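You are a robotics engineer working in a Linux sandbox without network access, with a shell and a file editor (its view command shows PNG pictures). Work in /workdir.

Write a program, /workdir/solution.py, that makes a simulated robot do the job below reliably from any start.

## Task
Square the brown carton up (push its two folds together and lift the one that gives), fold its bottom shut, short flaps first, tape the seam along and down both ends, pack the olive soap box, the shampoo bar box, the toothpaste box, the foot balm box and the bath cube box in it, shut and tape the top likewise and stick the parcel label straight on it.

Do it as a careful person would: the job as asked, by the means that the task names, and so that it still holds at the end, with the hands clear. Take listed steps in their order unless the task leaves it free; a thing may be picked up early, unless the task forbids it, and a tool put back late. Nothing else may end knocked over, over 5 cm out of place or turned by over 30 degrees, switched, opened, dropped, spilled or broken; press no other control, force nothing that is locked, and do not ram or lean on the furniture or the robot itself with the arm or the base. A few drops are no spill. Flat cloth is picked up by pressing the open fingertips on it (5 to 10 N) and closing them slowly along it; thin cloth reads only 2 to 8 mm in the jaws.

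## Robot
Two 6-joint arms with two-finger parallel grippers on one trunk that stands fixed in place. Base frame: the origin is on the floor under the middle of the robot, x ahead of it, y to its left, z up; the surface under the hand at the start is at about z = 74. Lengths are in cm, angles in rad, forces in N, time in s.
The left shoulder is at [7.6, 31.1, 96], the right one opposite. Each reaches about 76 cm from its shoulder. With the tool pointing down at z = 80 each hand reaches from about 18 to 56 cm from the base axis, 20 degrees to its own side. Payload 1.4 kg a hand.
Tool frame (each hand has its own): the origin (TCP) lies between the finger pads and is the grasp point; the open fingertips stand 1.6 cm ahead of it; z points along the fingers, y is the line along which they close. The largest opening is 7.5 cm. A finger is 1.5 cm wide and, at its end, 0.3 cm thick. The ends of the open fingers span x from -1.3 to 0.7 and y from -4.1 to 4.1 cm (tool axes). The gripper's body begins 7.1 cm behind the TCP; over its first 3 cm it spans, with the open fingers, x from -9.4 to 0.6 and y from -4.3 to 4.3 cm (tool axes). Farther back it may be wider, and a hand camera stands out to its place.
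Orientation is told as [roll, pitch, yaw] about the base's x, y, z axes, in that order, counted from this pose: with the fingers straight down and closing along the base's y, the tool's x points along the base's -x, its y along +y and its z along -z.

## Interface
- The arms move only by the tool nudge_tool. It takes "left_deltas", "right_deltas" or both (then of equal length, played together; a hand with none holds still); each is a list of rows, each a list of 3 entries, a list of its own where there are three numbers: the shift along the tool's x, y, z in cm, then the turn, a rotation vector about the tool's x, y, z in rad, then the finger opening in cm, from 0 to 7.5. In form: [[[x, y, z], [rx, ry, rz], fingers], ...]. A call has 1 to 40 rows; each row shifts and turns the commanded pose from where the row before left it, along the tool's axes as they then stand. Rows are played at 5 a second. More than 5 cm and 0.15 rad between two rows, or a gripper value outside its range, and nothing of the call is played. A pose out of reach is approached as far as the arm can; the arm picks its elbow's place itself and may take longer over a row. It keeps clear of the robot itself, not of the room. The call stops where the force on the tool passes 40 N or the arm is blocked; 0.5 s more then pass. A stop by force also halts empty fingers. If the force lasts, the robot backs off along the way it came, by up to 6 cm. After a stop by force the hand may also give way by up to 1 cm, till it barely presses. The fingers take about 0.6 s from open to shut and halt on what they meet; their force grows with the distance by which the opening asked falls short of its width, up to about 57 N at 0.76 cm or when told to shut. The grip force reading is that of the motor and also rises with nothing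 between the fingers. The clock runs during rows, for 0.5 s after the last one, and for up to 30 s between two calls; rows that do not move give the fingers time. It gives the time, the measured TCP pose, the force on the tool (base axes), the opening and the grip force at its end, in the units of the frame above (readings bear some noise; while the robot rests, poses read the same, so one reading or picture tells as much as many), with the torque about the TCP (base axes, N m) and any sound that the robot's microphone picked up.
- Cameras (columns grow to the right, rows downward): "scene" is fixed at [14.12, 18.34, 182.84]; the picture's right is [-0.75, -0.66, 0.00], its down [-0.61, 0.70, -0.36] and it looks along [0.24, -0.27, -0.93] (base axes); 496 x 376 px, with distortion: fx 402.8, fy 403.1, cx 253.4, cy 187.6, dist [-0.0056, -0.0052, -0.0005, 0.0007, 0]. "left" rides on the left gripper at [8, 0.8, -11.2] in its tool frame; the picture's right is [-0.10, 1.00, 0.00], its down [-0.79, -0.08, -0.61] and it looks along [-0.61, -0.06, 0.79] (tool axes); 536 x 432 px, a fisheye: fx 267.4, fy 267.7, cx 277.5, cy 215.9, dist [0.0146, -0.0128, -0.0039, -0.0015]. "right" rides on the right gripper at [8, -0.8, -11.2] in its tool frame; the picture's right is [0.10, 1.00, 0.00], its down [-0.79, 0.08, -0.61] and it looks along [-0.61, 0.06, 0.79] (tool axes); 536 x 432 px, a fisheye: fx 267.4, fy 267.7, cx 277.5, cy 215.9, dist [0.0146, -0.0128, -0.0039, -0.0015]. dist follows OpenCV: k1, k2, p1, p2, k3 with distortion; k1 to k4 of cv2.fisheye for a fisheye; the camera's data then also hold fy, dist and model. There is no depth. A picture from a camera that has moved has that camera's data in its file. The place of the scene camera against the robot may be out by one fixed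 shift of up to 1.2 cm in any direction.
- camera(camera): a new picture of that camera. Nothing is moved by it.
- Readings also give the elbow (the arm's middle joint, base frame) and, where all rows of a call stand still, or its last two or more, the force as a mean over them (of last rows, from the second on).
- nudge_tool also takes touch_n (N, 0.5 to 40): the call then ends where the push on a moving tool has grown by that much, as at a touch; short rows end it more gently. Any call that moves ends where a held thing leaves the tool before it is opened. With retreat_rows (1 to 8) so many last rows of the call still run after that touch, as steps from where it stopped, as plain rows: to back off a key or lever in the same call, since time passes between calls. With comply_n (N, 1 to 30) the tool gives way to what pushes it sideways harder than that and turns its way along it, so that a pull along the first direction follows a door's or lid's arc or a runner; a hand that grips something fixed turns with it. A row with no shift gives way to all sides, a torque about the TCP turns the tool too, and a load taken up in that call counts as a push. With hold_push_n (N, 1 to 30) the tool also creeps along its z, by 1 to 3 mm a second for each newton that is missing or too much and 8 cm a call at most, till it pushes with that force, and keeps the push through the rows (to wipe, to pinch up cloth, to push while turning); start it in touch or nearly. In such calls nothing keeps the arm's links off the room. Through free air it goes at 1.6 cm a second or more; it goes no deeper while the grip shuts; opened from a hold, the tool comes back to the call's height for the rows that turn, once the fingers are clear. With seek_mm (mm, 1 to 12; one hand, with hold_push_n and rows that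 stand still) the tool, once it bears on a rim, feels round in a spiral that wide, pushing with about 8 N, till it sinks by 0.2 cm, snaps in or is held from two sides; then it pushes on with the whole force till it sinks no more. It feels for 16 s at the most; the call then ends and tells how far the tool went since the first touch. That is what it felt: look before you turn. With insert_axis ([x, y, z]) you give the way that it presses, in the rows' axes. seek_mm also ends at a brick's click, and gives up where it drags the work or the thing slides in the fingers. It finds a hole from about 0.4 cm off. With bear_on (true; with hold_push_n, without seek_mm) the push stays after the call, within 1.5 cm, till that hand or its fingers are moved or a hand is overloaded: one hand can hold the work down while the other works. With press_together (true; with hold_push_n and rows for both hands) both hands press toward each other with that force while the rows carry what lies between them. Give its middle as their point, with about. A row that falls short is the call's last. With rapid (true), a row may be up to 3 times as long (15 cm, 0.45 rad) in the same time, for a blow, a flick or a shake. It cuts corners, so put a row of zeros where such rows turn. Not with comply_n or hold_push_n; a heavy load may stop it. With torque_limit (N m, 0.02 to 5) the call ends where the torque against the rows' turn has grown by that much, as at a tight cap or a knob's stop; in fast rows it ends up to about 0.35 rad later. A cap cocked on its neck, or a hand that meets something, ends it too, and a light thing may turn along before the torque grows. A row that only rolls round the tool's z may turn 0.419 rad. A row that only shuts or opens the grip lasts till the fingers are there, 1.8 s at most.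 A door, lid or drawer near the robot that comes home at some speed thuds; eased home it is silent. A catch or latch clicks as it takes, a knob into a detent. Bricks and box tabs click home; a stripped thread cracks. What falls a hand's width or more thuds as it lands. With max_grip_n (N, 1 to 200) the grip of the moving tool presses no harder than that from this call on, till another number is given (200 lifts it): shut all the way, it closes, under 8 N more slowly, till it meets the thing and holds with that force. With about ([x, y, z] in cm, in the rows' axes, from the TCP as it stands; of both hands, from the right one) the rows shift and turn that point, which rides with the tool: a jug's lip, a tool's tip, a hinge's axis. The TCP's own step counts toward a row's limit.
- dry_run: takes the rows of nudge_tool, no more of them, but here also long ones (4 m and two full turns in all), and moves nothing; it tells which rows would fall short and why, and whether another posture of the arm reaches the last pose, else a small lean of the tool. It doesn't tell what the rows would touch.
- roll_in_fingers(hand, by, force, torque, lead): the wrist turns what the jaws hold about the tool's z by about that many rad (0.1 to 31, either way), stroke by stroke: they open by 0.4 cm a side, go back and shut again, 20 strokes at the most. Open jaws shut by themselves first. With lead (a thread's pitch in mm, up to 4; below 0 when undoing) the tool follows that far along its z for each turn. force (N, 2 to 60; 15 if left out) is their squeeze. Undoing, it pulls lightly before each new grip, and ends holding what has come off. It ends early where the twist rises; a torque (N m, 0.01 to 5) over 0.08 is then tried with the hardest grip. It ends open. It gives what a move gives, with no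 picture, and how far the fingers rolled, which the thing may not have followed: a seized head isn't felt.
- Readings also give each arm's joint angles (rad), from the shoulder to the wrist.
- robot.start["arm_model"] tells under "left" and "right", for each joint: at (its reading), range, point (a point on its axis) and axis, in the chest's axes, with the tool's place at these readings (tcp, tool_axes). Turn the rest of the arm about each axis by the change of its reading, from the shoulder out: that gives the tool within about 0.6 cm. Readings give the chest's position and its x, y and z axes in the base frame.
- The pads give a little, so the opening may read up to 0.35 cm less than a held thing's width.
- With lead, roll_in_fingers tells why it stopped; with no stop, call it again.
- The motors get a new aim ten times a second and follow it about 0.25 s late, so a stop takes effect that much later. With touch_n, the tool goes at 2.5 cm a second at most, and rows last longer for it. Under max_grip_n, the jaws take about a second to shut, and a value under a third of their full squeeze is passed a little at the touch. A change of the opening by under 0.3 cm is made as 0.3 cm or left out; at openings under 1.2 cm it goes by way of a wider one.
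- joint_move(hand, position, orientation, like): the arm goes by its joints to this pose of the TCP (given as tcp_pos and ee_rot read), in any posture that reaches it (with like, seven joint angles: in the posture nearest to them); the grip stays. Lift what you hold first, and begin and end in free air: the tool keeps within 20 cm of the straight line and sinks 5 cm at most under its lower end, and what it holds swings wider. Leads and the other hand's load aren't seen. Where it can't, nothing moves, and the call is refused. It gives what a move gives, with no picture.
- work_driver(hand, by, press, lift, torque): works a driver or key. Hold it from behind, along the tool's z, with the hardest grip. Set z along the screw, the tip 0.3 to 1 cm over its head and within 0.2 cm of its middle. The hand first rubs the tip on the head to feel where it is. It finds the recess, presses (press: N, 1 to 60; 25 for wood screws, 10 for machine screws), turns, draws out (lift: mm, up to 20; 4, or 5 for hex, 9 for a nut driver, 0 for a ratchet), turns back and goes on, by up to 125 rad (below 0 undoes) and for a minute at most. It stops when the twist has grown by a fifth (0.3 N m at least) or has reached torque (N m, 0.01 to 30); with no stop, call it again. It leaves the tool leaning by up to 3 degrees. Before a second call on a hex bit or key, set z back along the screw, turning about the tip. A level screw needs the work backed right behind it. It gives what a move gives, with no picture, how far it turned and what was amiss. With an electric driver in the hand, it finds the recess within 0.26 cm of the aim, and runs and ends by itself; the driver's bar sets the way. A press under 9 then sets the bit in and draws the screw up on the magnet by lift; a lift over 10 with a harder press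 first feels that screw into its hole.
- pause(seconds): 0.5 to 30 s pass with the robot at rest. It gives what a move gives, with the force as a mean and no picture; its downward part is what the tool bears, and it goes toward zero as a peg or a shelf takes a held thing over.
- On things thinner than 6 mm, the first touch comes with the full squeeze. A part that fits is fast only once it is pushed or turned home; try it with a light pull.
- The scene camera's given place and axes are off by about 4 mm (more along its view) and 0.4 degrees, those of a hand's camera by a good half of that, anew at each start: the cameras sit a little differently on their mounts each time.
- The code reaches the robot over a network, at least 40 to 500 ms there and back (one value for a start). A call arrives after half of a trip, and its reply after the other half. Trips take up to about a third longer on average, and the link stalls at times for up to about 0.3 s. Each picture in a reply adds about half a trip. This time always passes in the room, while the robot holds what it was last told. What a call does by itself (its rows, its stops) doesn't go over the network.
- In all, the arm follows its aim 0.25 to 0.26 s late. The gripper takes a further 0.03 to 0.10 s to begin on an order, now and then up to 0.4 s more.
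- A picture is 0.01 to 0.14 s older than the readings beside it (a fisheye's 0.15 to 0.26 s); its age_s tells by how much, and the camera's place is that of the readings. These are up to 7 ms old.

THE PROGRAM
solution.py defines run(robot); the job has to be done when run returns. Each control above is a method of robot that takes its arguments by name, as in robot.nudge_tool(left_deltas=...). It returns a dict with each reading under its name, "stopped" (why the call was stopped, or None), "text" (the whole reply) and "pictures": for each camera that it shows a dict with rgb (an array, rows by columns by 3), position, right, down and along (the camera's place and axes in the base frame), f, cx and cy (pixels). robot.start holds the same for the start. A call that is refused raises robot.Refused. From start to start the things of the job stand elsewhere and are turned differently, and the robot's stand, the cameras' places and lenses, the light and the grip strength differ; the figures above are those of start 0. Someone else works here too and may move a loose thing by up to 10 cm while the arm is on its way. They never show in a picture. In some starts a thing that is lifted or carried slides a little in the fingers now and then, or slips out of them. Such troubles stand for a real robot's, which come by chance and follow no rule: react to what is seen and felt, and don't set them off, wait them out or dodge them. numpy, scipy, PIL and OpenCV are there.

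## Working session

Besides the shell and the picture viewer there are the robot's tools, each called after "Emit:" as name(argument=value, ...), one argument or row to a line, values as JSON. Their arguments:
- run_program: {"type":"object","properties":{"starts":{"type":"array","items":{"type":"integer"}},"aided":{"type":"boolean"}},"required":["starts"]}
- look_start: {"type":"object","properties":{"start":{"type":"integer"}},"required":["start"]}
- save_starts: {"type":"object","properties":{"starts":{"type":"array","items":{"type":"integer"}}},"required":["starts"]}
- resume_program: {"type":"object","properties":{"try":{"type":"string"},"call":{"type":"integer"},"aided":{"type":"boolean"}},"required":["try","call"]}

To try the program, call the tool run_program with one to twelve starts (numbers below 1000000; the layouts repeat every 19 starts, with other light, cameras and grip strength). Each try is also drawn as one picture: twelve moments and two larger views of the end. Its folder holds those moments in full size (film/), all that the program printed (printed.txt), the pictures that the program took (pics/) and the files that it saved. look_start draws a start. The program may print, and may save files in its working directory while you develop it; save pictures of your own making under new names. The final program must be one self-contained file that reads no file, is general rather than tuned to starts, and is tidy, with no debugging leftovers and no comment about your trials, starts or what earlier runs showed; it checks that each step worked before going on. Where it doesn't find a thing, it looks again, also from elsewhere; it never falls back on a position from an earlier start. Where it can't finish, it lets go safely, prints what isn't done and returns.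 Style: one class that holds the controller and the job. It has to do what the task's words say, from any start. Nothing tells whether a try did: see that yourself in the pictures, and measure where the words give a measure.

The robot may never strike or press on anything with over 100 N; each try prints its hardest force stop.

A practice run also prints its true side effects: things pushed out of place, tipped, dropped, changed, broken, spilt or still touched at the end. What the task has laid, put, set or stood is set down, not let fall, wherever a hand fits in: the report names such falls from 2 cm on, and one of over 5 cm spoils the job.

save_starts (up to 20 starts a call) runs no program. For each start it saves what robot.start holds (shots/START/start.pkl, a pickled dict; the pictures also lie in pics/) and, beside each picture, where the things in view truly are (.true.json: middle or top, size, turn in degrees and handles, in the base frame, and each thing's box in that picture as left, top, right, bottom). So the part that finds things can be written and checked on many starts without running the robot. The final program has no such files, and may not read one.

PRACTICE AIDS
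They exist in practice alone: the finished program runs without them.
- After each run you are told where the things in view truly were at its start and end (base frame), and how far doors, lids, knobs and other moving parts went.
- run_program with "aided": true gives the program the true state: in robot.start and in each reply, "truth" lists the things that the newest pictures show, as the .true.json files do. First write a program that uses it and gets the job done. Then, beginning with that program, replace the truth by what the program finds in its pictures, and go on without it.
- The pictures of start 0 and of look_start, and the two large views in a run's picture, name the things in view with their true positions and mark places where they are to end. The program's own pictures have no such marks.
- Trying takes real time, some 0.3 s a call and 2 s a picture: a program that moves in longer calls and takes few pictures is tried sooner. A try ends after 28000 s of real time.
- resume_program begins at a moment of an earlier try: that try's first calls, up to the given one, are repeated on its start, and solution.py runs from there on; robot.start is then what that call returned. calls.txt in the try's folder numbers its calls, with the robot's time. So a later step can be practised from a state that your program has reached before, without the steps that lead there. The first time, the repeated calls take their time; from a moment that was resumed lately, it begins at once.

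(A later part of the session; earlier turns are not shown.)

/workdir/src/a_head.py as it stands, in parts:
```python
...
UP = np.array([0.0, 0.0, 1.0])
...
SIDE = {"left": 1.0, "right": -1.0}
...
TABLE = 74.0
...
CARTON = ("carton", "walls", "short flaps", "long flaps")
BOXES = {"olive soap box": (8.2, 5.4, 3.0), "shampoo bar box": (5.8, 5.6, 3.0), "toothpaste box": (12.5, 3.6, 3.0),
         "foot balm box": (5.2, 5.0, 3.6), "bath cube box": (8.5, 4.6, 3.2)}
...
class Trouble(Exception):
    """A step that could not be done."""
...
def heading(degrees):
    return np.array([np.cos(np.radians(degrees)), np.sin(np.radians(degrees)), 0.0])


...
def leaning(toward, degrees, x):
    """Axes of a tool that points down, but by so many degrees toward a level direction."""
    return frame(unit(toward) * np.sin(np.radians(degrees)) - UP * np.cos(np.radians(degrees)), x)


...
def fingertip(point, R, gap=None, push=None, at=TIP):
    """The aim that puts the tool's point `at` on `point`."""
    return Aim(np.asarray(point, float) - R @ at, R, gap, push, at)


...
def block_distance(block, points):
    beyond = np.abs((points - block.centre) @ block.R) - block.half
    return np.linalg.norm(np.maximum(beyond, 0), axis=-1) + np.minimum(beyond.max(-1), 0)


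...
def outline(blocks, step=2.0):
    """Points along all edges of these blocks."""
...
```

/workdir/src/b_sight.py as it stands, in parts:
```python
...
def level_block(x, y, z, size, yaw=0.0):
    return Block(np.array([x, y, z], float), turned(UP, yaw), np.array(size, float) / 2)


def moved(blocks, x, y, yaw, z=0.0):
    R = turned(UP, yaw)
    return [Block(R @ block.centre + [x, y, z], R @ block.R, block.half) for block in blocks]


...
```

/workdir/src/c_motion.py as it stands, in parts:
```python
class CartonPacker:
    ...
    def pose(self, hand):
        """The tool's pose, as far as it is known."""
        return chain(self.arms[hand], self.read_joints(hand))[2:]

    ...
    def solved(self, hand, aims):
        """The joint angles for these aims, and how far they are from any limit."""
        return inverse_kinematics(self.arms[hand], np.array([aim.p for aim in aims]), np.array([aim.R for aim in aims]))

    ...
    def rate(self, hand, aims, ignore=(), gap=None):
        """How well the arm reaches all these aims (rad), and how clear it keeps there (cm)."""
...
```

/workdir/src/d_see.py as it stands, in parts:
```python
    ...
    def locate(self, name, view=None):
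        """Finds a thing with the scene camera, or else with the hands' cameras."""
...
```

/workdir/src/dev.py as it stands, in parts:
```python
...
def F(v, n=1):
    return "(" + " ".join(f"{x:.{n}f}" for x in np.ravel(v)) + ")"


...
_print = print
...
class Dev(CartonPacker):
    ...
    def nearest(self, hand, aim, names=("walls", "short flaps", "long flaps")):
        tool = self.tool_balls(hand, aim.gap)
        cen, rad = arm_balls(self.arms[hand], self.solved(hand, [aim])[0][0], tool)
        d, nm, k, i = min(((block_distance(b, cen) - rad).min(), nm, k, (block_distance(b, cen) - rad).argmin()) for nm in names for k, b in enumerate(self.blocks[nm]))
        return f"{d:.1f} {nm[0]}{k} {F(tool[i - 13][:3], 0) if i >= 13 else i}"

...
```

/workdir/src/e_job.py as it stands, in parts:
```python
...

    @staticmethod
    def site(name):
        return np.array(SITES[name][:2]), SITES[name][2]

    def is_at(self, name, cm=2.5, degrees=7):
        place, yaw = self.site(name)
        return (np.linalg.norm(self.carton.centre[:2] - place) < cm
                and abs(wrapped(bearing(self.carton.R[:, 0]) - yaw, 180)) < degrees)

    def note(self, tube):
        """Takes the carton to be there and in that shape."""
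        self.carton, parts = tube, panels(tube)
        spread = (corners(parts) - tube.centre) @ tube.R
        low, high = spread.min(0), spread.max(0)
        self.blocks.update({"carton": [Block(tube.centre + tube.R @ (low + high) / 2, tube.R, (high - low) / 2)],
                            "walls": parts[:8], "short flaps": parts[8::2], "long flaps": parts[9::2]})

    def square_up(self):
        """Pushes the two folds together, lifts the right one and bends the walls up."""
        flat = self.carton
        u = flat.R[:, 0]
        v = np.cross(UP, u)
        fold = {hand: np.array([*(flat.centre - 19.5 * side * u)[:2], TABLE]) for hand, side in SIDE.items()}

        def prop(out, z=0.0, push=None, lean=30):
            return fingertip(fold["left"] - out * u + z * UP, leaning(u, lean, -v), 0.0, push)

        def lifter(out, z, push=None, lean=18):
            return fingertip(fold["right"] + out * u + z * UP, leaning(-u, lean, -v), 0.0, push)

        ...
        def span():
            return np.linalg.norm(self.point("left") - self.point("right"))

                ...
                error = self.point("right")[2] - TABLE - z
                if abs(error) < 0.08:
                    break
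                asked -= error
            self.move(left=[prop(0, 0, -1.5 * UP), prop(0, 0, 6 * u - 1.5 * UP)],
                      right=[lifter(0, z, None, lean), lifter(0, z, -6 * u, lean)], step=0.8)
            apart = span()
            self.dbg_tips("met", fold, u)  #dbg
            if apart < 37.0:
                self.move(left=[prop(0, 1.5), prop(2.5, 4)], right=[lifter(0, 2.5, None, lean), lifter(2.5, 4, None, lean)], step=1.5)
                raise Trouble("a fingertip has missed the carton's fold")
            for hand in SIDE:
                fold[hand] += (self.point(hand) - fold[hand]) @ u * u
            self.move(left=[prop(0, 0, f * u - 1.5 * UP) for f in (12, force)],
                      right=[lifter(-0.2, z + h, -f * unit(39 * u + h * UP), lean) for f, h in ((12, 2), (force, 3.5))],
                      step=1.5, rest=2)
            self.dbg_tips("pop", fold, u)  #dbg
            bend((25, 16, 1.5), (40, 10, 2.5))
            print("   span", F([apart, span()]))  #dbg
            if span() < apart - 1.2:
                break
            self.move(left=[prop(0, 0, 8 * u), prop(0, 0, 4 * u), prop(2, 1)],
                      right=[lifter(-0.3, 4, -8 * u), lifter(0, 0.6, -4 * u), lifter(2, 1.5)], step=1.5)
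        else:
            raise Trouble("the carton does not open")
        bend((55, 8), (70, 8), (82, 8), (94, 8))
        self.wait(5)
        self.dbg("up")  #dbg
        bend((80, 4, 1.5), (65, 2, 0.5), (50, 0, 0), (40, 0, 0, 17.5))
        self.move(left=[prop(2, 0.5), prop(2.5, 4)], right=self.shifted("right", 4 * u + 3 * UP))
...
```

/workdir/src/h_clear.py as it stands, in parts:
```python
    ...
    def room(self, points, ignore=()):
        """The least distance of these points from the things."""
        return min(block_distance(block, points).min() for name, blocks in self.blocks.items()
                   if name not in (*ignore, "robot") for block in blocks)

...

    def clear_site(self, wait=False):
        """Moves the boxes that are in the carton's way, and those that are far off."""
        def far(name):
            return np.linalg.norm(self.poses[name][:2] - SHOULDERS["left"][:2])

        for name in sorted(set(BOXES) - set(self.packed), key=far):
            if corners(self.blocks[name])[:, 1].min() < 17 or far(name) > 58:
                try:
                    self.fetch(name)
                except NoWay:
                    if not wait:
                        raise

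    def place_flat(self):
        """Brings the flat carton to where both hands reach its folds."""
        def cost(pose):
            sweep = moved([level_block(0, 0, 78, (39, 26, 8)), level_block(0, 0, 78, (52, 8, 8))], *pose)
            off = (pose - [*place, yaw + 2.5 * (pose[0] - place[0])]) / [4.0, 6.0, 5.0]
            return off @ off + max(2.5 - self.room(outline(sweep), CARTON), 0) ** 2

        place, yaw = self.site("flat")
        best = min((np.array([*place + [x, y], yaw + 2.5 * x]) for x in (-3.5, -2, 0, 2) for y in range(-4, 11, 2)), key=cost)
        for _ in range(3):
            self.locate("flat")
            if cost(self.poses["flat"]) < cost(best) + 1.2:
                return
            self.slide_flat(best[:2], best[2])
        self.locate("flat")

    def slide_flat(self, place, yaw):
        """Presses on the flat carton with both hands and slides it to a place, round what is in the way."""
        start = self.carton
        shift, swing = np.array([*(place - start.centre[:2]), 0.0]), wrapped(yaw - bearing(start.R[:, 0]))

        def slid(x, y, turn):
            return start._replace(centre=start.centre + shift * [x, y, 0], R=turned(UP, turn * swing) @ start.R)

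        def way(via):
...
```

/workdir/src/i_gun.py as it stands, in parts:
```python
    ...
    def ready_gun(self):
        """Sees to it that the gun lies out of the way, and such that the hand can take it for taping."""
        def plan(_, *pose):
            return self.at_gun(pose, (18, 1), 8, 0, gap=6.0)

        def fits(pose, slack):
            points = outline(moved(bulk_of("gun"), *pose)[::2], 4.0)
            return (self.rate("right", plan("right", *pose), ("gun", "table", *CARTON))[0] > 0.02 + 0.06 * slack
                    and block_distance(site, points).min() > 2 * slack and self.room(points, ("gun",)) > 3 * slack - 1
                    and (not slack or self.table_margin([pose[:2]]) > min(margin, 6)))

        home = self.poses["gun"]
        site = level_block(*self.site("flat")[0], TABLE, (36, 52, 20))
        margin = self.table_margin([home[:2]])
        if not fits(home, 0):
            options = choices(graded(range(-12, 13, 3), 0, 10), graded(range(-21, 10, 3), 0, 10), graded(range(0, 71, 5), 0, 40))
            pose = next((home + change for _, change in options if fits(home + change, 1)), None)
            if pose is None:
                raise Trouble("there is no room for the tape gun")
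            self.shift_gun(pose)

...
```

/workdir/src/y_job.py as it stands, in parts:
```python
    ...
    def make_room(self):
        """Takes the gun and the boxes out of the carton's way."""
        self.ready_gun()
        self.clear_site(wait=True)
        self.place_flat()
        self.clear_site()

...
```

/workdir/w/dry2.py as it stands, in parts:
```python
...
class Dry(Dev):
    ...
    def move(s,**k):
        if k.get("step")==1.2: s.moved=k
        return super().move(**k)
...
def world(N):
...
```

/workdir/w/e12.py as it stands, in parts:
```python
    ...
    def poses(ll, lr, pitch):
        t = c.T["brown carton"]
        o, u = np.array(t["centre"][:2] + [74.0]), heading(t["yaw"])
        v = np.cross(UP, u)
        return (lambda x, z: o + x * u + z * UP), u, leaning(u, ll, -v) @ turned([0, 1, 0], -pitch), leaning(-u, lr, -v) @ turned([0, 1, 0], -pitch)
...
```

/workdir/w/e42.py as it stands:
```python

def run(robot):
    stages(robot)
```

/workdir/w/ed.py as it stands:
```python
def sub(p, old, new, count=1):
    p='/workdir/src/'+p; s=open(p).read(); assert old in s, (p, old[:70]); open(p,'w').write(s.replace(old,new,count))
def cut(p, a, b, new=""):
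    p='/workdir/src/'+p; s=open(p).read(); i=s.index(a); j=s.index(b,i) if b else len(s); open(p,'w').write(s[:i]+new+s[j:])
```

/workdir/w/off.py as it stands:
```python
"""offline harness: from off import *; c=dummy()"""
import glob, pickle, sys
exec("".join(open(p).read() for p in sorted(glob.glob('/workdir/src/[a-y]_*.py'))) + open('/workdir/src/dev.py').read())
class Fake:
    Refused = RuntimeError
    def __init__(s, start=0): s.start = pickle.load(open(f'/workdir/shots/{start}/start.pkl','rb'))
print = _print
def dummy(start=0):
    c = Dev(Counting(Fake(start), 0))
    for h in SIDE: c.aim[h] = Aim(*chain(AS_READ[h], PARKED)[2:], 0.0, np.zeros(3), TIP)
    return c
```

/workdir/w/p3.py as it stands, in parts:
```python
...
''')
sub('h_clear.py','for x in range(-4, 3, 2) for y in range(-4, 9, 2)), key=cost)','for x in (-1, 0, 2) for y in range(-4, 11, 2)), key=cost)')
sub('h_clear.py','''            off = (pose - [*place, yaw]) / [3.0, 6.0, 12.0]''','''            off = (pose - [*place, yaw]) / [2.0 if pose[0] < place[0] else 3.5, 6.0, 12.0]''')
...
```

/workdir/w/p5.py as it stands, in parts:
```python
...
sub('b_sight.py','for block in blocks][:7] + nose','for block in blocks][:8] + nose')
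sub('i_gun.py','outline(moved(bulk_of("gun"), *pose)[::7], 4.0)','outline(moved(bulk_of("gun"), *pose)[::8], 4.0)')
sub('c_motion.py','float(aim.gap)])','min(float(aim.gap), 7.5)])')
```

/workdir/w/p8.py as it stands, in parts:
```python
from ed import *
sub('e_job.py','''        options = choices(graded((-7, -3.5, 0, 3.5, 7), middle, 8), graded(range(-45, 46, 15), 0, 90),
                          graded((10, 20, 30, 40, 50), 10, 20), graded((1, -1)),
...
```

```bash
cd /workdir; cat > /tmp/p.py <<'EOF'
from ed import *
cut("h_clear.py", '''    def place_flat(self):''', '''    def slide_flat(self''', '''    @staticmethod
    def flat_sweep(pose):
        """The room that the flat carton and the hands at its folds take up."""
        return moved([level_block(0, 0, 78, (39, 26, 8)), level_block(0, 3, 78, (54, 12, 8))], *pose)

    def flat_cost(self, pose, ignore=()):
        """How ill a pose suits the flat carton for being squared up."""
        place, yaw = self.site("flat")
        off = (pose - [*place, yaw + 2.5 * (pose[0] - place[0])]) / [4.0, 6.0, 5.0]
        return off @ off + max(2.0 - self.room(outline(self.flat_sweep(pose)), (*CARTON, *ignore)), 0) ** 2

    def flat_place(self, ignore=()):
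        place, yaw = self.site("flat")
        return min((np.array([*place + [x, y], yaw + 2.5 * x]) for x in (-3.5, -2, 0, 2) for y in range(-4, 11, 2)),
                   key=lambda pose: self.flat_cost(pose, ignore))

    def place_flat(self):
        """Brings the flat carton to where both hands reach its folds."""
        best = self.flat_place()
        for _ in range(3):
            self.locate("flat")
            if self.flat_cost(self.poses["flat"]) < self.flat_cost(best) + 1.2:
                return
            self.slide_flat(best[:2], best[2])
        self.locate("flat")

''')
sub("i_gun.py", '''and block_distance(site, points).min() > 2 * slack and self.room(points, ("gun",)) > 3 * slack - 1''',
 '''and min(block_distance(site, points).min() for site in sites) > 2 * slack
                    and self.room(points, ("gun",)) > 3 * slack - 1''')
sub("i_gun.py", '''        site = level_block(*self.site("flat")[0], TABLE, (36, 52, 20))
''', '''        sites = [level_block(*self.site("flat")[0], TABLE, (36, 52, 20))]
        if self.carton.shear < 10:
            sites += self.flat_sweep(self.flat_place(("gun", *BOXES)))
''')
sub("e_job.py", '''            if apart < 37.0:''', '''            if apart < 37.8:''')
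sub("e_job.py", '''            if span() < apart - 1.2:
                break
''', '''            if span() < apart - 5:
                raise Trouble("a fingertip has slipped off the carton's fold")
            if span() < apart - 1.2:
                break
''')
sub("e_job.py", '''                self.move(left=[prop(0, 1.5), prop(2.5, 4)], right=[lifter(0, 2.5, None, lean), lifter(2.5, 4, None, lean)], step=1.5)
''', '')
EOF
cd w; PYTHONPATH=.:$PYTHONPATH python3 /tmp/p.py; cd ..; python3 build.py w/e42.py; w/par.sh "make_room();open_carton()" | cut -c1-200
```

```text
0 ok gun(50 -56 -4)(50 -56 26) l:foot l:toot l:sham flat(44 -11) t=191 calls=73 cpu=6
2 ok gun(47 -39 10)(47 -51 25) l:foot flat(44 -11) t=156 calls=57 cpu=7
4 ok gun(49 -54 16)(49 -54 26) l:oliv l:toot l:bath flat(44 -11) t=192 calls=73 cpu=7
   (no truth for gun )
6 ok gun(46 -47 10)(43 -50 20) l:oliv l:sham l:toot r:foot [r -1.6 foot balm box in move] l:foot flat(44 -11) t=238 calls=91 cpu=9
   (no truth for gun )
8 ok gun(37 -47 10)(34 -47 15) l:sham l:oliv l:foot flat(42 -11) t=197 calls=73 cpu=7
   (no truth for gun )
10 ok gun(52 -47 10)(49 -50 30) l:sham l:foot [r -1.6 olive soap box in move] pushroliv-50 r:oliv [r -1.7 olive soap box in move] l:oliv flat(44 -11) t=240 calls=86 cpu=11
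12 ok gun(36 -44 12)(33 -47 12) l:oliv l:bath l:foot flat(42 -11) t=194 calls=73 cpu=7
   (no truth for gun )
14 ok gun(35 -47 10)(32 -50 10) l:sham l:bath l:oliv r:foot [r -1.8 foot balm box in move] l:foot flat(41 -13) [l 0.2 robot in move] [l 0.2 robot in move] t=237 calls=91 cpu=10
   (no truth for gun )
16 ok gun(52 -47 10)(52 -50 30) l:oliv pushltoot51 l:toot flat(44 -11) t=201 calls=70 cpu=9
   (no truth for gun )
18 TROUBLE open_carton() there is no room for the hands at the carton's folds | square_up < open_carton < <module> < <module> [r -1.3 feeder in move] gun(33 -47 10)(33 -56 10) l:toot l:oliv l:bath l:s
1 ok gun(36 -44 22)(36 -50 22) l:sham l:toot l:oliv l:foot flat(42 -11) t=208 calls=81 cpu=8
3 ok l:bath l:toot flat(42 -11) t=155 calls=54 cpu=6
5 ok gun(48 -47 16)(48 -50 26) l:oliv l:toot l:foot flat(44 -11) t=191 calls=73 cpu=7
   (no truth for gun )
7 ok gun(37 -47 10)(34 -47 15) l:oliv l:toot l:foot flat(41 -9) t=189 calls=73 cpu=8
9 ok gun(47 -49 12)(44 -49 22) l:sham pushloliv-35 l:oliv [l 0.3 leaflet in move] flat(44 -11) t=195 calls=70 cpu=11
11 ok gun(43 -39 17)(40 -48 22) l:toot flat(44 -11) t=157 calls=57 cpu=7
   (no truth for gun )
13 ok gun(46 -47 10)(46 -50 25) l:toot l:bath r:foot [r -1.7 foot balm box in move] l:foot flat(44 -11) t=222 calls=83 cpu=9
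15 TROUBLE make_room() there is no way to slide the flat carton | choose_pair < slide_flat < slide_flat < place_flat l:sham pushltoot20 r:toot [r -1.7 toothpaste box in move] pushltoot-20 pushltoot-20
17 ok gun(48 -48 0)(48 -51 25) l:sham pushlbath-35 l:bath l:foot flat(44 -11) t=216 calls=78 cpu=10
```

```bash
cd /workdir/w; cat > /tmp/t.py <<'EOF'
from dry2 import *
from off import _print
c=world(18); c.make_room()
_print({k:F(v) for k,v in c.poses.items()})
flat=c.carton; u=flat.R[:,0]; v=np.cross(UP,u)
fold = {hand: np.array([*(flat.centre - 19.5 * side * u)[:2], TABLE]) for hand, side in SIDE.items()}
for h,a in (("left",fingertip(fold["left"]-2.3*u,leaning(u,30,-v),0.0)),("right",fingertip(fold["right"]+2.3*u,leaning(-u,18,-v),0.0))):
    for nm in ("leaflet","feeder","gun","robot"): _print(h,nm,c.nearest(h,a,(nm,)))
EOF
PYTHONPATH=.:$PYTHONPATH python3 /tmp/t.py; grep "find\[.*\(gun\|feeder\|leaflet\)" ../runs/077_start227/log.txt | head -5
```

```text
   (no truth for gun )
{'feeder': '(51.0 -45.0 0.0)', 'gun': '(33.0 -56.0 10.0)', 'flat': '(42.5 -3.0 -106.0)', 'olive soap box': '(31.0 37.0 15.6)', 'shampoo bar box': '(61.0 34.0 4.2)', 'toothpaste box': '(46.0 31.0 1.4)', 'foot balm box': '(46.0 40.0 14.0)', 'bath cube box': '(52.0 22.0 170.1)', 'leaflet': '(61.0 -13.0 -1.0)'}
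left leaflet 9.6 l0 (-7 -2 -6)
left feeder 55.2 f0 (-8 -3 -8)
left gun 67.6 g5 (-1 -0 1)
left robot 5.7 r0 0
right leaflet 15.6 l0 (-7 2 -6)
right feeder 7.4 f0 (-8 -3 -8)
right gun 16.4 g5 (-8 -3 -8)
right robot 8.7 r0 (9 0 -12)
   find[2s] leaflet 0.57/0.91/(0.0) (60 -12 -1) at (60.0 -12.5 -1.4)
   find[2s] feeder 0.61/0.92/(-0.0) (50 -45 -0) err (-0.8 0.4 -0.3)
   find[2s] gun 0.75/0.99/(-0.0) (31 -58 10) err (-0.9 0.3 0.1)
   find[49s] feeder 0.62/0.92/(-0.0) (50 -45 -0) err (-0.8 0.4 -0.3)
   find[49s] gun 0.75/0.99/(-0.0) (31 -58 10) err (-0.9 0.3 0.1)
```

```bash
cd /workdir/w; cat > /tmp/t.py <<'EOF'
from dry2 import *
from off import _print
c=world(18)
for x in (-3.5,-2,0,2):
  out=[]
  for y in range(-4,11,2):
    p=np.array([44.5+x,-11+y,0]); u=heading(-101+2.5*x); v=np.cross(UP,u)
    fold = {hand: np.array([*(p - 19.5 * side * u)[:2], TABLE]) for hand, side in SIDE.items()}
    L=[fingertip(fold["left"]-o*u+z*UP,leaning(u,l,-v),0.0,pu) for o,z,l,pu in ((2.5,4,30,None),(2.3,0,30,None),(0,0,30,27*u),(0,0,39,3*u))]
    Rr=[fingertip(fold["right"]+o*u+z*UP,leaning(-u,18,-v),0.0,pu) for o,z,pu in ((2.5,4,None),(2.3,0,None),(0,3,-27*u),(-17,16,None))]
    q,m=c.solved("left",L)
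    out.append(f"{c.rate('left',L)[0]:.2f}/{c.rate('right',Rr)[0]:.2f}")
  _print(x,*out, F(q[1],2))
EOF
PYTHONPATH=.:$PYTHONPATH python3 /tmp/t.py
```

```text
   (no truth for gun )
-3.5 0.10/0.59 0.15/0.59 0.19/0.60 0.22/0.61 0.24/0.62 0.26/0.63 0.26/0.63 0.25/0.62 (0.07 1.21 0.92 1.16 1.07 -0.32)
-2 0.18/0.55 0.23/0.56 0.26/0.57 0.29/0.57 0.31/0.57 0.32/0.57 0.33/0.57 0.32/0.56 (0.05 1.18 0.99 1.10 1.06 -0.26)
0 0.30/0.46 0.34/0.47 0.37/0.48 0.39/0.48 0.41/0.48 0.42/0.47 0.42/0.47 0.41/0.45 (0.03 1.14 1.08 1.02 1.05 -0.19)
2 0.39/0.36 0.43/0.36 0.48/0.37 0.50/0.37 0.51/0.36 0.52/0.35 0.51/0.34 0.49/0.28 (0.01 1.10 1.16 0.94 1.05 -0.10)
```

```bash
cd /workdir; cat src/g_boxes.py src/j_label.py
```

```text
    # ---------------------------------------------------------------- the boxes

    @staticmethod
    def box_grip(box, quarter, pitch, offset, twist=0.0):
        """The tool's pose at a box, and the box's width between the fingers."""
        x = turned(UP, 90 * quarter) @ box.R[:, 0]
        R = turned(UP, twist) @ leaning(x, pitch, x)
        spot = box.centre + offset * x + (box.half[2] - 0.3) * UP
        return Aim(spot, R, 7.5), 2 * box.half[1 - quarter % 2]

    @staticmethod
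    def before(aim, share):
        """An aim on the way to a grip, from which the hand's camera sees the box."""
        return aim._replace(p=aim.p + share * (2.5 * UP - 5.5 * aim.R[:, 2]))

    @staticmethod
    def as_load(box, aim):
        r = box.half.min()
        spread = [np.linspace(r - half, half - r, int(half / r + 0.99)) for half in box.half]
        centres = (box.centre + np.array(list(itertools.product(*spread))) @ box.R.T - aim.p) @ aim.R
        return Load(np.column_stack([centres, np.full(len(centres), r + 0.2)]), (box.centre - aim.p) @ aim.R, 0.7)

    def box_grips(self, name, hand, loosely=False):
        """The ways in which a hand can take a box, the best first; loosely, also near its end or askew."""
        box = self.blocks[name][0]

        def plan(_, *option):
            aim = self.box_grip(box, *option)[0]
            return [self.before(aim, 1.0), self.before(aim, 0.5), aim, aim._replace(p=aim.p + 6 * UP)]

        spare = min(box.half[0] - 1.6, 2.6)
        offsets, twists = (-spare, 0, spare), (0,)
        if loosely:
            offsets += (min(box.half[0] - 1.1, 4.0), -min(box.half[0] - 1.1, 4.0))
            twists += (-15, 15) + (-24, 24) * int(box.half[1] < 2)
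        options = choices(graded((0, 1, 2, 3) if box.half[0] < 3 else (0, 2)), graded(range(-55, 21, 5), -20, 200),
                          graded(offsets, 0, 10), graded(twists, 0, 25))
        return self.ranked(hand, plan, options, (name,), need=0.2, enough=1.0, count=8 if loosely else len(options))

    def pick(self, hand, name, grip):
        """Takes a box and lifts it."""
        aim = self.box_grip(self.blocks[name][0], *grip)[0]
        self.travel(**{hand: self.before(aim, 1.0)}, rest=2)
        self.confirm(name, hand)
        box = self.blocks[name][0]
        aim, width = self.box_grip(box, *grip)
        self.move(**{hand: [self.before(aim, 0.6), aim]}, step=2.0)
        self.fingers(hand, 0.0, rest=5, max_grip_n=14)
        self.dbg("picked " + name, hand)  #dbg
        if abs(self.opening(hand) - width) > 0.6:
            raise Trouble(f"the {name} is not in the fingers")
        self.held[hand], self.carrying[hand] = self.as_load(box, self.box_grip(box, *grip[:3])[0]), (name, grip)
        del self.blocks[name]
        out = max(17.5 - corners([box])[:, 0].min(), 0) * AHEAD
        self.move(**{hand: [self.shifted(hand, out + z * UP) for z in (0.7, 6)]}, step=2.0)

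    def let_go(self, hand, name, box, gap):
        self.held[hand] = self.carrying[hand] = None
        self.fingers(hand, gap)
        self.blocks[name], self.poses[name] = [box], np.array([*box.centre[:2], bearing(box.R[:, 0])])

    def pack(self, name):
        """Sets a box down at its place in the carton, leaning so that the hand keeps to the carton's middle."""
        hand, box = "left", self.blocks[name][0]
        along, side, inner, roll, height = PLACES[name]
        _, d, across = self.seam()
        floor = np.array([*self.carton.centre[:2], TABLE + 2 * CARD + height])

        def setting(grip, tilt, up, share=1.0, back=0.0):
            aim, width = self.box_grip(box, *grip[:3])
            lying = turned(UP, bearing(d) - bearing(box.R[:, 0]) - 90 * grip[0])
            turn = turned(d, -side * roll * share) @ turned(across, tilt) @ lying
            low = ((corners([box]) - box.centre) @ turn[2]).min()
            aside = side * (inner + width / 2) * across
            centre = floor + (along - back) * d + share * aside * np.cos(np.radians(1.6 * roll)) + (up - low) * UP
            flat = Block(floor + along * d + aside + box.half[2] * UP, lying @ box.R, box.half)
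            return Aim(centre + turn @ (aim.p - box.centre), turn @ aim.R, width + 1.1), flat

        def plan(_, grip, tilt, back):
            return [setting(grip, tilt, *step)[0] for step in
                    ((0.5,), (2, 1, back), (4.5, 1, back), (7.5, 0.75, back), (10.5, 0.5, back), (19.3 - height, 0.3, back))]

        grips = [(-score, option) for score, option, _ in self.box_grips(name, hand)]
        options = choices(grips, graded((-8, -4, 0, 4, 8, 12), 0, 40), graded((0, -0.8), 0, 10))
        option = self.choose([hand], plan, options, "pack the " + name, ignore=("carton", *BOXES), need=-0.5, enough=3)[1]
        aims = plan(hand, *option)
        print("      clear", [self.nearest(hand, a) for a in aims], "tcp", F([(aims[0].p - floor) @ v for v in (d, across, UP)]))  #dbg
        self.pick(hand, name, option[0])
        carried = [aim._replace(gap=0.0) for aim in aims]
        self.approach(left=carried[-1])
        for k in (4, 3, 2, 1, 0):
            self.move(left=carried[k], step=2.0)
            high = self.pose(hand)[0][2] - aims[k].p[2]
            if high > 1.6:
                break
        self.dbg("set " + name, hand)  #dbg
        if high > 1.6 and self.pose(hand)[0][2] - aims[0].p[2] > 3.6:
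            self.move(left=carried[min(k + 2, 5):], step=2.0)
            raise Trouble(f"the {name} does not go down into the carton")
        if high > 1.0:
            self.move(left=self.shifted(hand, (high - 0.5) * UP))
        self.let_go(hand, name, setting(*option[:2], 0)[1], aims[0].gap)
        self.move(left=[self.shifted(hand, 2.5 * UP), *aims[3:]])

    def contents(self):
        """What shows in the open carton: tint and light on a grid over its floor."""
        view = self.see_carton()
        top, d, across = self.seam()
        along, aside = np.meshgrid(np.arange(-10.5, 10.6, 0.5), np.arange(-7.0, 7.1, 0.5))
        pixels = project(view, top - 7 * UP + along[..., None] * d + aside[..., None] * across)
        return np.stack([sampled(layer, pixels) for layer in (view.tint[..., 0], view.tint[..., 1], 0.4 * view.light)], -1)

    def put_aside(self, hand, name):
        """Sets a box down in a free spot: beside the site with the left hand, or within that hand's reach."""
        box = level_block(*self.poses[name][:2], TABLE + BOXES[name][2] / 2, BOXES[name], self.poses[name][2])

        def lying(spot, turn):
            return level_block(*spot[:2], box.centre[2], BOXES[name], bearing(spot - SHOULDERS["left"]) + turn)

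        def cost(spot, turn):
            points, margin = outline([lying(spot, turn)], 3.0), self.table_margin([spot[:2]]) - box.half[0]
            if hand == "left" and points[:, 1].min() < 19 or margin < 3:
                return np.inf
            far = {each: np.linalg.norm((spot - SHOULDERS[each])[:2]) for each in SIDE}
            return (max(6 - self.room(points, (name,)), 0) ** 2 / 9 + abs(turn) / 60 + max(6 - margin, 0) / 3
                    + (abs(far["left"] - 42) if hand == "left" else max(far.values()) - 45) / 12)

        def setting(grip, spot, turn, half):
            aim, flat = self.box_grip(box, *grip[:3])[0], lying(spot, turn + half - 90 * (grip[0] % 2))
            return Aim(flat.centre + flat.R @ box.R.T @ (aim.p - box.centre), flat.R @ box.R.T @ aim.R, 7.5), flat

        def plan(_, grip, place, half):
            aim = setting(grip, *place, half)[0]
            return [aim, aim._replace(p=aim.p + 6 * UP)]

        if self.held[hand]:
            grips = [(0.0, self.carrying[hand][1])]
        else:
            grips = [(-score, option) for score, option, _ in self.box_grips(name, hand, loosely=True)]
        places = sorted(((cost(spot, turn), (tuple(spot), turn)) for spot in self.spots for turn in (0, -30, 30, -60, 60)))
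        options = choices(grips, [place for place in places[:60] if place[0] < 4], graded((0, 180)))
        with self.unloaded(hand):
            option = self.choose([hand], plan, options, "move the " + name, ignore=(name,), need=0.3, enough=1.0)[1]
        if not self.held[hand]:
            self.pick(hand, name, option[0])
        down, over = plan(hand, *option)
        self.travel(**{hand: over._replace(gap=0.0)})
        self.move(**{hand: down._replace(gap=0.0)}, step=2.0)
        self.let_go(hand, name, setting(option[0], *option[1], option[2])[1], 7.5)
        self.move(**{hand: over})
        self.dbg_thing(name, self.poses[name])  #dbg

    # ---------------------------------------------------------------- the label

    @staticmethod
    def pinch(spot, way, posture, gap=0.0):
        """The aim that has the fingertips over and under a level sheet, whose far end lies that way."""
        skew, pitch, side = posture
        z = turned(UP, skew) @ way
        return fingertip(spot, turned(np.cross(UP, way), pitch) @ frame(z, side * np.cross(UP, z)), gap)

    def peeling(self, posture):
        """The aims that take the label by its free end and draw it off the feeder."""
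        middle, way = np.array([*self.poses["feeder"][:2], 81.5]), heading(self.poses["feeder"][2])
        return [self.pinch(middle - (4 + back) * way + z * UP, way, posture, gap) for back, z, gap in
                ((7, 1.5, 2.5), (3.5, 0, 2.5), (0, 0, 2.5), (3, 1, 0.0), (8, 7, 0.0), (9, 13, 0.0))]

    def label_place(self, side):
        """The label's middle, on a long flap of the shut carton."""
        return self.seam()[0] + 3.5 * side * self.carton.R[:, 1]

    def laying(self, posture, side, end):
        """The aims that set the label's far end on the carton, lower it and draw the fingers off it."""
        way = end * self.seam()[1]
        far = self.label_place(side) + LABEL[0] / 2 * way
        steps = [(45, 0, 4, 0.0), *((angle, 0, 0, 0.0) for angle in (45, 35, 25, 15, 8)),
                 (8, 0, 0.7, 1.5), (8, 5, 0.7, 1.5), (8, 5, 5, 1.5)]
        return [self.pinch(far - (9.5 * heading(angle)[0] + back) * way + (9.5 * heading(angle)[1] + z) * UP, way, posture, gap)
                for angle, back, z, gap in steps]

    def take_label(self):
        """Takes the label off the feeder, in a way in which it can be laid on the carton."""
        self.locate("feeder")
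        del self.blocks["feeder"][1:]
        postures = choices(graded(range(-60, 61, 10), 0, 40), graded((20, 27, 34), 27, 20), graded((-1, 1)))
        postures = [(-score, option) for score, option, _ in
                    self.ranked("right", lambda _, *o: self.peeling(o), postures, need=-0.1, enough=1.0, count=len(postures))]
        options = choices(postures, graded((1, -1), 1, 2), graded((-1, 1)))
        posture = self.choose(["right"], lambda _, *o: self.laying(*o), options, "lay the label", ignore=CARTON)[1][0]
        self.travel(right=self.peeling(posture)[0], rest=2)
        self.confirm("feeder", "right")
        aims, way = self.peeling(posture), heading(self.poses["feeder"][2])
        self.move(right=aims[1], step=1.2)
        for back in (0.0, 0.8, 1.5):
            self.move(right=aims[2]._replace(p=aims[2].p - back * way), step=1.2, rest=2)
            self.fingers("right", 0.0, rest=5, max_grip_n=30)
            self.dbg_label("pinched")  #dbg
            if self.opening("right") < 0.25:
                break
            self.fingers("right", aims[2].gap)
        else:
            raise Trouble("the label's free end is not in the fingers")
        self.move(right=aims[3:], step=1.2)
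        self.dbg_label("peeled")  #dbg
        droop = self.aim["right"].R.T @ (way - 0.8 * UP)
        self.held["right"] = Load(np.array([(*(TIP + far * droop), 3.0) for far in (3, 6)]), TIP, 0.0)
        self.carrying["right"] = "label", posture

    def lay_label(self):
        """Lays the label in the fingers on the carton."""
        posture, options = self.carrying["right"][1], choices(graded((1, -1), 1, 2), graded((-1, 1)))
        with self.unloaded("right"):
            place = self.choose(["right"], lambda _, *o: self.laying(posture, *o), options, "lay the label", ignore=CARTON)[1]
        aims = self.laying(posture, *place)
        self.approach(right=aims[0], ignore=CARTON[:1])
        self.held["right"] = self.carrying["right"] = None
        self.dbg_label("over")  #dbg
        self.move(right=aims[1:6], step=1.0, rest=1)
        self.dbg_label("laid")  #dbg
        self.move(right=aims[6], rest=3)
        self.move(right=aims[7:], step=1.0)
        self.dbg_label("left")  #dbg

    def label_shows(self):
        """Whether the label is seen to lie on the carton."""
        self.park()
        return self.find("label", self.look("scene"), self.carton.centre[:2], 9)

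    def press_label(self):
        """Presses the label on, from its middle out."""
        top, d, _ = self.seam()
        middle = np.array([*self.poses["label"][:2], top[2]])

        def plan(_, spin, lean):
            R = tilted(spin, lean, 0, d)
            return [fingertip(middle + along * d + z * UP, R, 4.0, -push * UP) for along in (0, 4.3, -4.3)
                    for z, push in ((2, 0), (0, 0), (0, 12), (0, 0), (2, 0))]

        options = choices(graded((0, 180)), graded(range(-30, 31, 10), 0, 40))
        hand, option = self.choose(SIDE, plan, options, "press the label on", ignore=(*CARTON, "label"))
        aims = plan(hand, *option)
        self.approach(**{hand: aims[0]}, ignore=CARTON[:1])
        self.move(**{hand: aims[1:]}, step=1.2)
        self.dbg_label("pressed")  #dbg
```

```bash
cd /workdir; cat > /tmp/p.py <<'EOF'
from ed import *
sub("h_clear.py", '''    def clear_site(self, wait=False):''', '''    def site_edge(self):
        """How far to the left the room for the work on the carton goes."""
        return max(17.0, self.flat_place(("gun", *BOXES))[1] + 25) if self.carton.shear < 10 else 17.0

    def clear_site(self, wait=False):''')
sub("h_clear.py", '''[:, 1].min() < 17 or far''', '''[:, 1].min() < edge or far''')
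sub("h_clear.py", '''        for name in sorted(set(BOXES) - set(self.packed), key=far):''', '''        edge = self.site_edge()
        for name in sorted(set(BOXES) - set(self.packed), key=far):''')
sub("h_clear.py", '''        best = self.flat_place()
        for _ in range(3):
            self.locate("flat")
            if self.flat_cost(self.poses["flat"]) < self.flat_cost(best) + 1.2:''', '''        best = self.flat_place(BOXES)
        for _ in range(3):
            self.locate("flat")
            if self.flat_cost(self.poses["flat"], BOXES) < self.flat_cost(best, BOXES) + 1.2:''')
sub("g_boxes.py", '''points[:, 1].min() < 19 or''', '''points[:, 1].min() < edge + 2 or''')
sub("g_boxes.py", '''        box = level_block(*self.poses[name][:2], TABLE + BOXES[name][2] / 2, BOXES[name], self.poses[name][2])

        def lying''', '''        box = level_block(*self.poses[name][:2], TABLE + BOXES[name][2] / 2, BOXES[name], self.poses[name][2])
        edge = self.site_edge()

        def lying''')
EOF
cd w; PYTHONPATH=.:$PYTHONPATH python3 /tmp/p.py; cd ..; python3 build.py w/e42.py
w/par.sh all | cut -c1-240
```

```text
0 ok gun(50 -56 -4)(50 -56 26) l:foot l:toot l:sham flat(44 -11) gun(50 -56 26)(50 -56 26) seelr l:sham l:foot l:oliv l:bath l:toot [r -0.9 robot in move] gun(50 -56 26)(50 -56 26) seelr gun(50 -56 26)(50 -56 -4) t=938 calls=364 cpu=39
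2 ok gun(47 -39 10)(47 -51 25) l:foot flat(44 -11) gun(47 -51 25)(47 -51 25) seelr l:sham l:foot l:oliv l:bath l:toot [r -0.9 robot in move] gun(47 -51 25)(47 -51 25) seelr gun(47 -51 25)(47 -39 10) [r 0.4 feeder in move] t=907 calls=348 cp
4 ok gun(49 -54 16)(49 -54 26) l:oliv l:toot l:bath flat(44 -11) gun(49 -54 26)(49 -54 26) seelr l:sham l:foot l:oliv l:bath l:toot [r -0.9 robot in move] gun(49 -54 26)(49 -54 26) seelr t=914 calls=352 cpu=41
   (no truth for gun )
6 ok gun(46 -47 10)(43 -50 20) l:oliv l:sham l:toot r:foot [r -1.6 foot balm box in move] l:foot flat(44 -11) gun(43 -50 20)(43 -50 20) seelr l:sham l:foot l:oliv l:bath l:toot [r -0.9 robot in move] gun(43 -50 20)(43 -50 20) seelr gun(43 -
   (no truth for gun )
8 ok gun(37 -47 10)(34 -47 15) l:sham l:oliv l:foot flat(42 -11) gun(34 -47 15)(34 -47 15) seelr l:sham l:foot l:oliv l:bath l:toot l:toot [r -0.9 robot in move] gun(34 -47 15)(34 -47 15) seelr gun(34 -47 15)(37 -47 10) [r 0.2 feeder in mov
   (no truth for gun )
10 ok gun(52 -47 10)(49 -50 30) l:sham l:foot [r -1.6 olive soap box in move] pushroliv-50 r:oliv [r -1.7 olive soap box in move] l:oliv flat(44 -11) gun(49 -50 30)(49 -50 30) seelr l:sham l:foot l:oliv l:bath l:toot [r -0.9 robot in move] 
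12 ok gun(36 -44 12)(33 -47 12) l:oliv l:bath l:foot flat(42 -11) gun(33 -47 12)(33 -47 12) seelr l:sham l:foot l:oliv l:bath l:toot [r -0.9 robot in move] gun(33 -47 12)(33 -47 12) seelr gun(33 -47 12)(36 -44 12) t=939 calls=364 cpu=45
   (no truth for gun )
14 ok gun(35 -47 10)(32 -50 10) l:sham l:bath l:oliv r:foot [r -1.8 foot balm box in move] l:foot flat(41 -13) [l 0.2 robot in move] [l 0.2 robot in move] gun(32 -50 10)(32 -50 10) seelr l:sham l:foot l:oliv l:bath l:toot l:toot [r -0.9 rob
   (no truth for gun )
16 ok gun(52 -47 10)(52 -50 30) l:oliv pushltoot51 l:toot flat(44 -11) gun(52 -50 30)(52 -50 30) seelr l:sham l:foot l:oliv l:bath l:toot [r -0.9 robot in move] gun(52 -50 30)(52 -50 30) seelr gun(52 -50 30)(52 -47 10) t=952 calls=361 cpu=4
   (no truth for gun )
18 ok [r -1.3 feeder in move] gun(33 -47 10)(33 -56 10) l:toot l:oliv l:bath l:sham r:foot [r -1.8 foot balm box in move] l:foot flat(41 -1) gun(33 -56 10)(33 -56 10) seelr l:sham l:foot l:foot l:oliv l:bath l:toot [r -0.9 robot in move] gu
1 ok gun(36 -44 22)(36 -50 22) l:sham l:toot l:oliv l:foot flat(42 -11) gun(36 -50 22)(36 -50 22) seelr l:sham l:foot l:oliv l:bath l:toot [r -0.9 robot in move] gun(36 -50 22)(36 -50 22) seelr gun(36 -50 22)(36 -44 22) t=951 calls=371 cpu=
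3 ok l:bath l:toot flat(42 -11) gun(36 -48 22)(36 -48 22) seelr l:sham l:foot l:oliv l:bath l:toot [r -0.9 robot in move] gun(36 -48 22)(36 -48 22) seelr [r 0.4 feeder in move] t=874 calls=332 cpu=46
5 ok gun(48 -47 16)(48 -50 26) l:oliv l:toot l:foot flat(44 -11) gun(48 -50 26)(48 -50 26) seelr l:sham l:foot l:oliv l:bath l:toot [r -0.9 robot in move] gun(48 -50 26)(48 -50 26) seelr gun(48 -50 26)(48 -47 16) [r 0.1 feeder in move] t=93
   (no truth for gun )
7 ok gun(37 -47 10)(34 -47 15) l:oliv l:toot l:foot flat(41 -9) gun(34 -47 15)(34 -47 15) seelr l:sham l:foot l:oliv l:bath l:toot [r -0.9 robot in move] gun(34 -47 15)(34 -47 15) seelr gun(34 -47 15)(37 -47 10) t=935 calls=365 cpu=41
9 ok gun(47 -49 12)(44 -49 22) l:sham pushloliv-35 l:oliv [l 0.3 leaflet in move] flat(44 -11) gun(44 -49 22)(44 -49 22) seelr l:sham l:foot l:oliv l:bath l:toot [r -0.9 robot in move] gun(44 -49 22)(44 -49 22) seelr gun(44 -49 22)(47 -49 1
11 ok gun(43 -39 17)(40 -48 22) l:toot flat(44 -11) gun(40 -48 22)(40 -48 22) seelr l:sham l:foot l:oliv l:bath l:toot [r -0.9 robot in move] gun(40 -48 22)(40 -48 22) seelr gun(40 -48 22)(43 -39 17) [r 0.4 feeder in move] t=904 calls=348 c
   (no truth for gun )
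13 ok gun(46 -47 10)(46 -50 25) l:toot l:bath r:foot [r -1.7 foot balm box in move] l:foot flat(44 -11) gun(46 -50 25)(46 -50 25) seelr l:sham l:foot l:oliv l:bath l:toot [r -0.9 robot in move] gun(46 -50 25)(46 -50 25) seelr gun(46 -50 25)
15 TROUBLE make_room() there is no way to slide the flat carton | choose_pair < slide_flat < slide_flat < place_flat l:sham pushltoot20 r:toot [r -1.7 toothpaste box in move] pushltoot-20 pushltoot-20 r:bath [r -1.7 bath cube box in move] p
17 ok gun(48 -48 0)(48 -51 25) l:sham pushlbath-35 l:bath l:foot flat(44 -11) gun(48 -51 25)(48 -51 25) seelr l:sham l:foot l:oliv l:bath l:toot [r -0.9 robot in move] gun(48 -51 25)(48 -51 25) seelr gun(48 -51 25)(48 -48 0) t=966 calls=369
```

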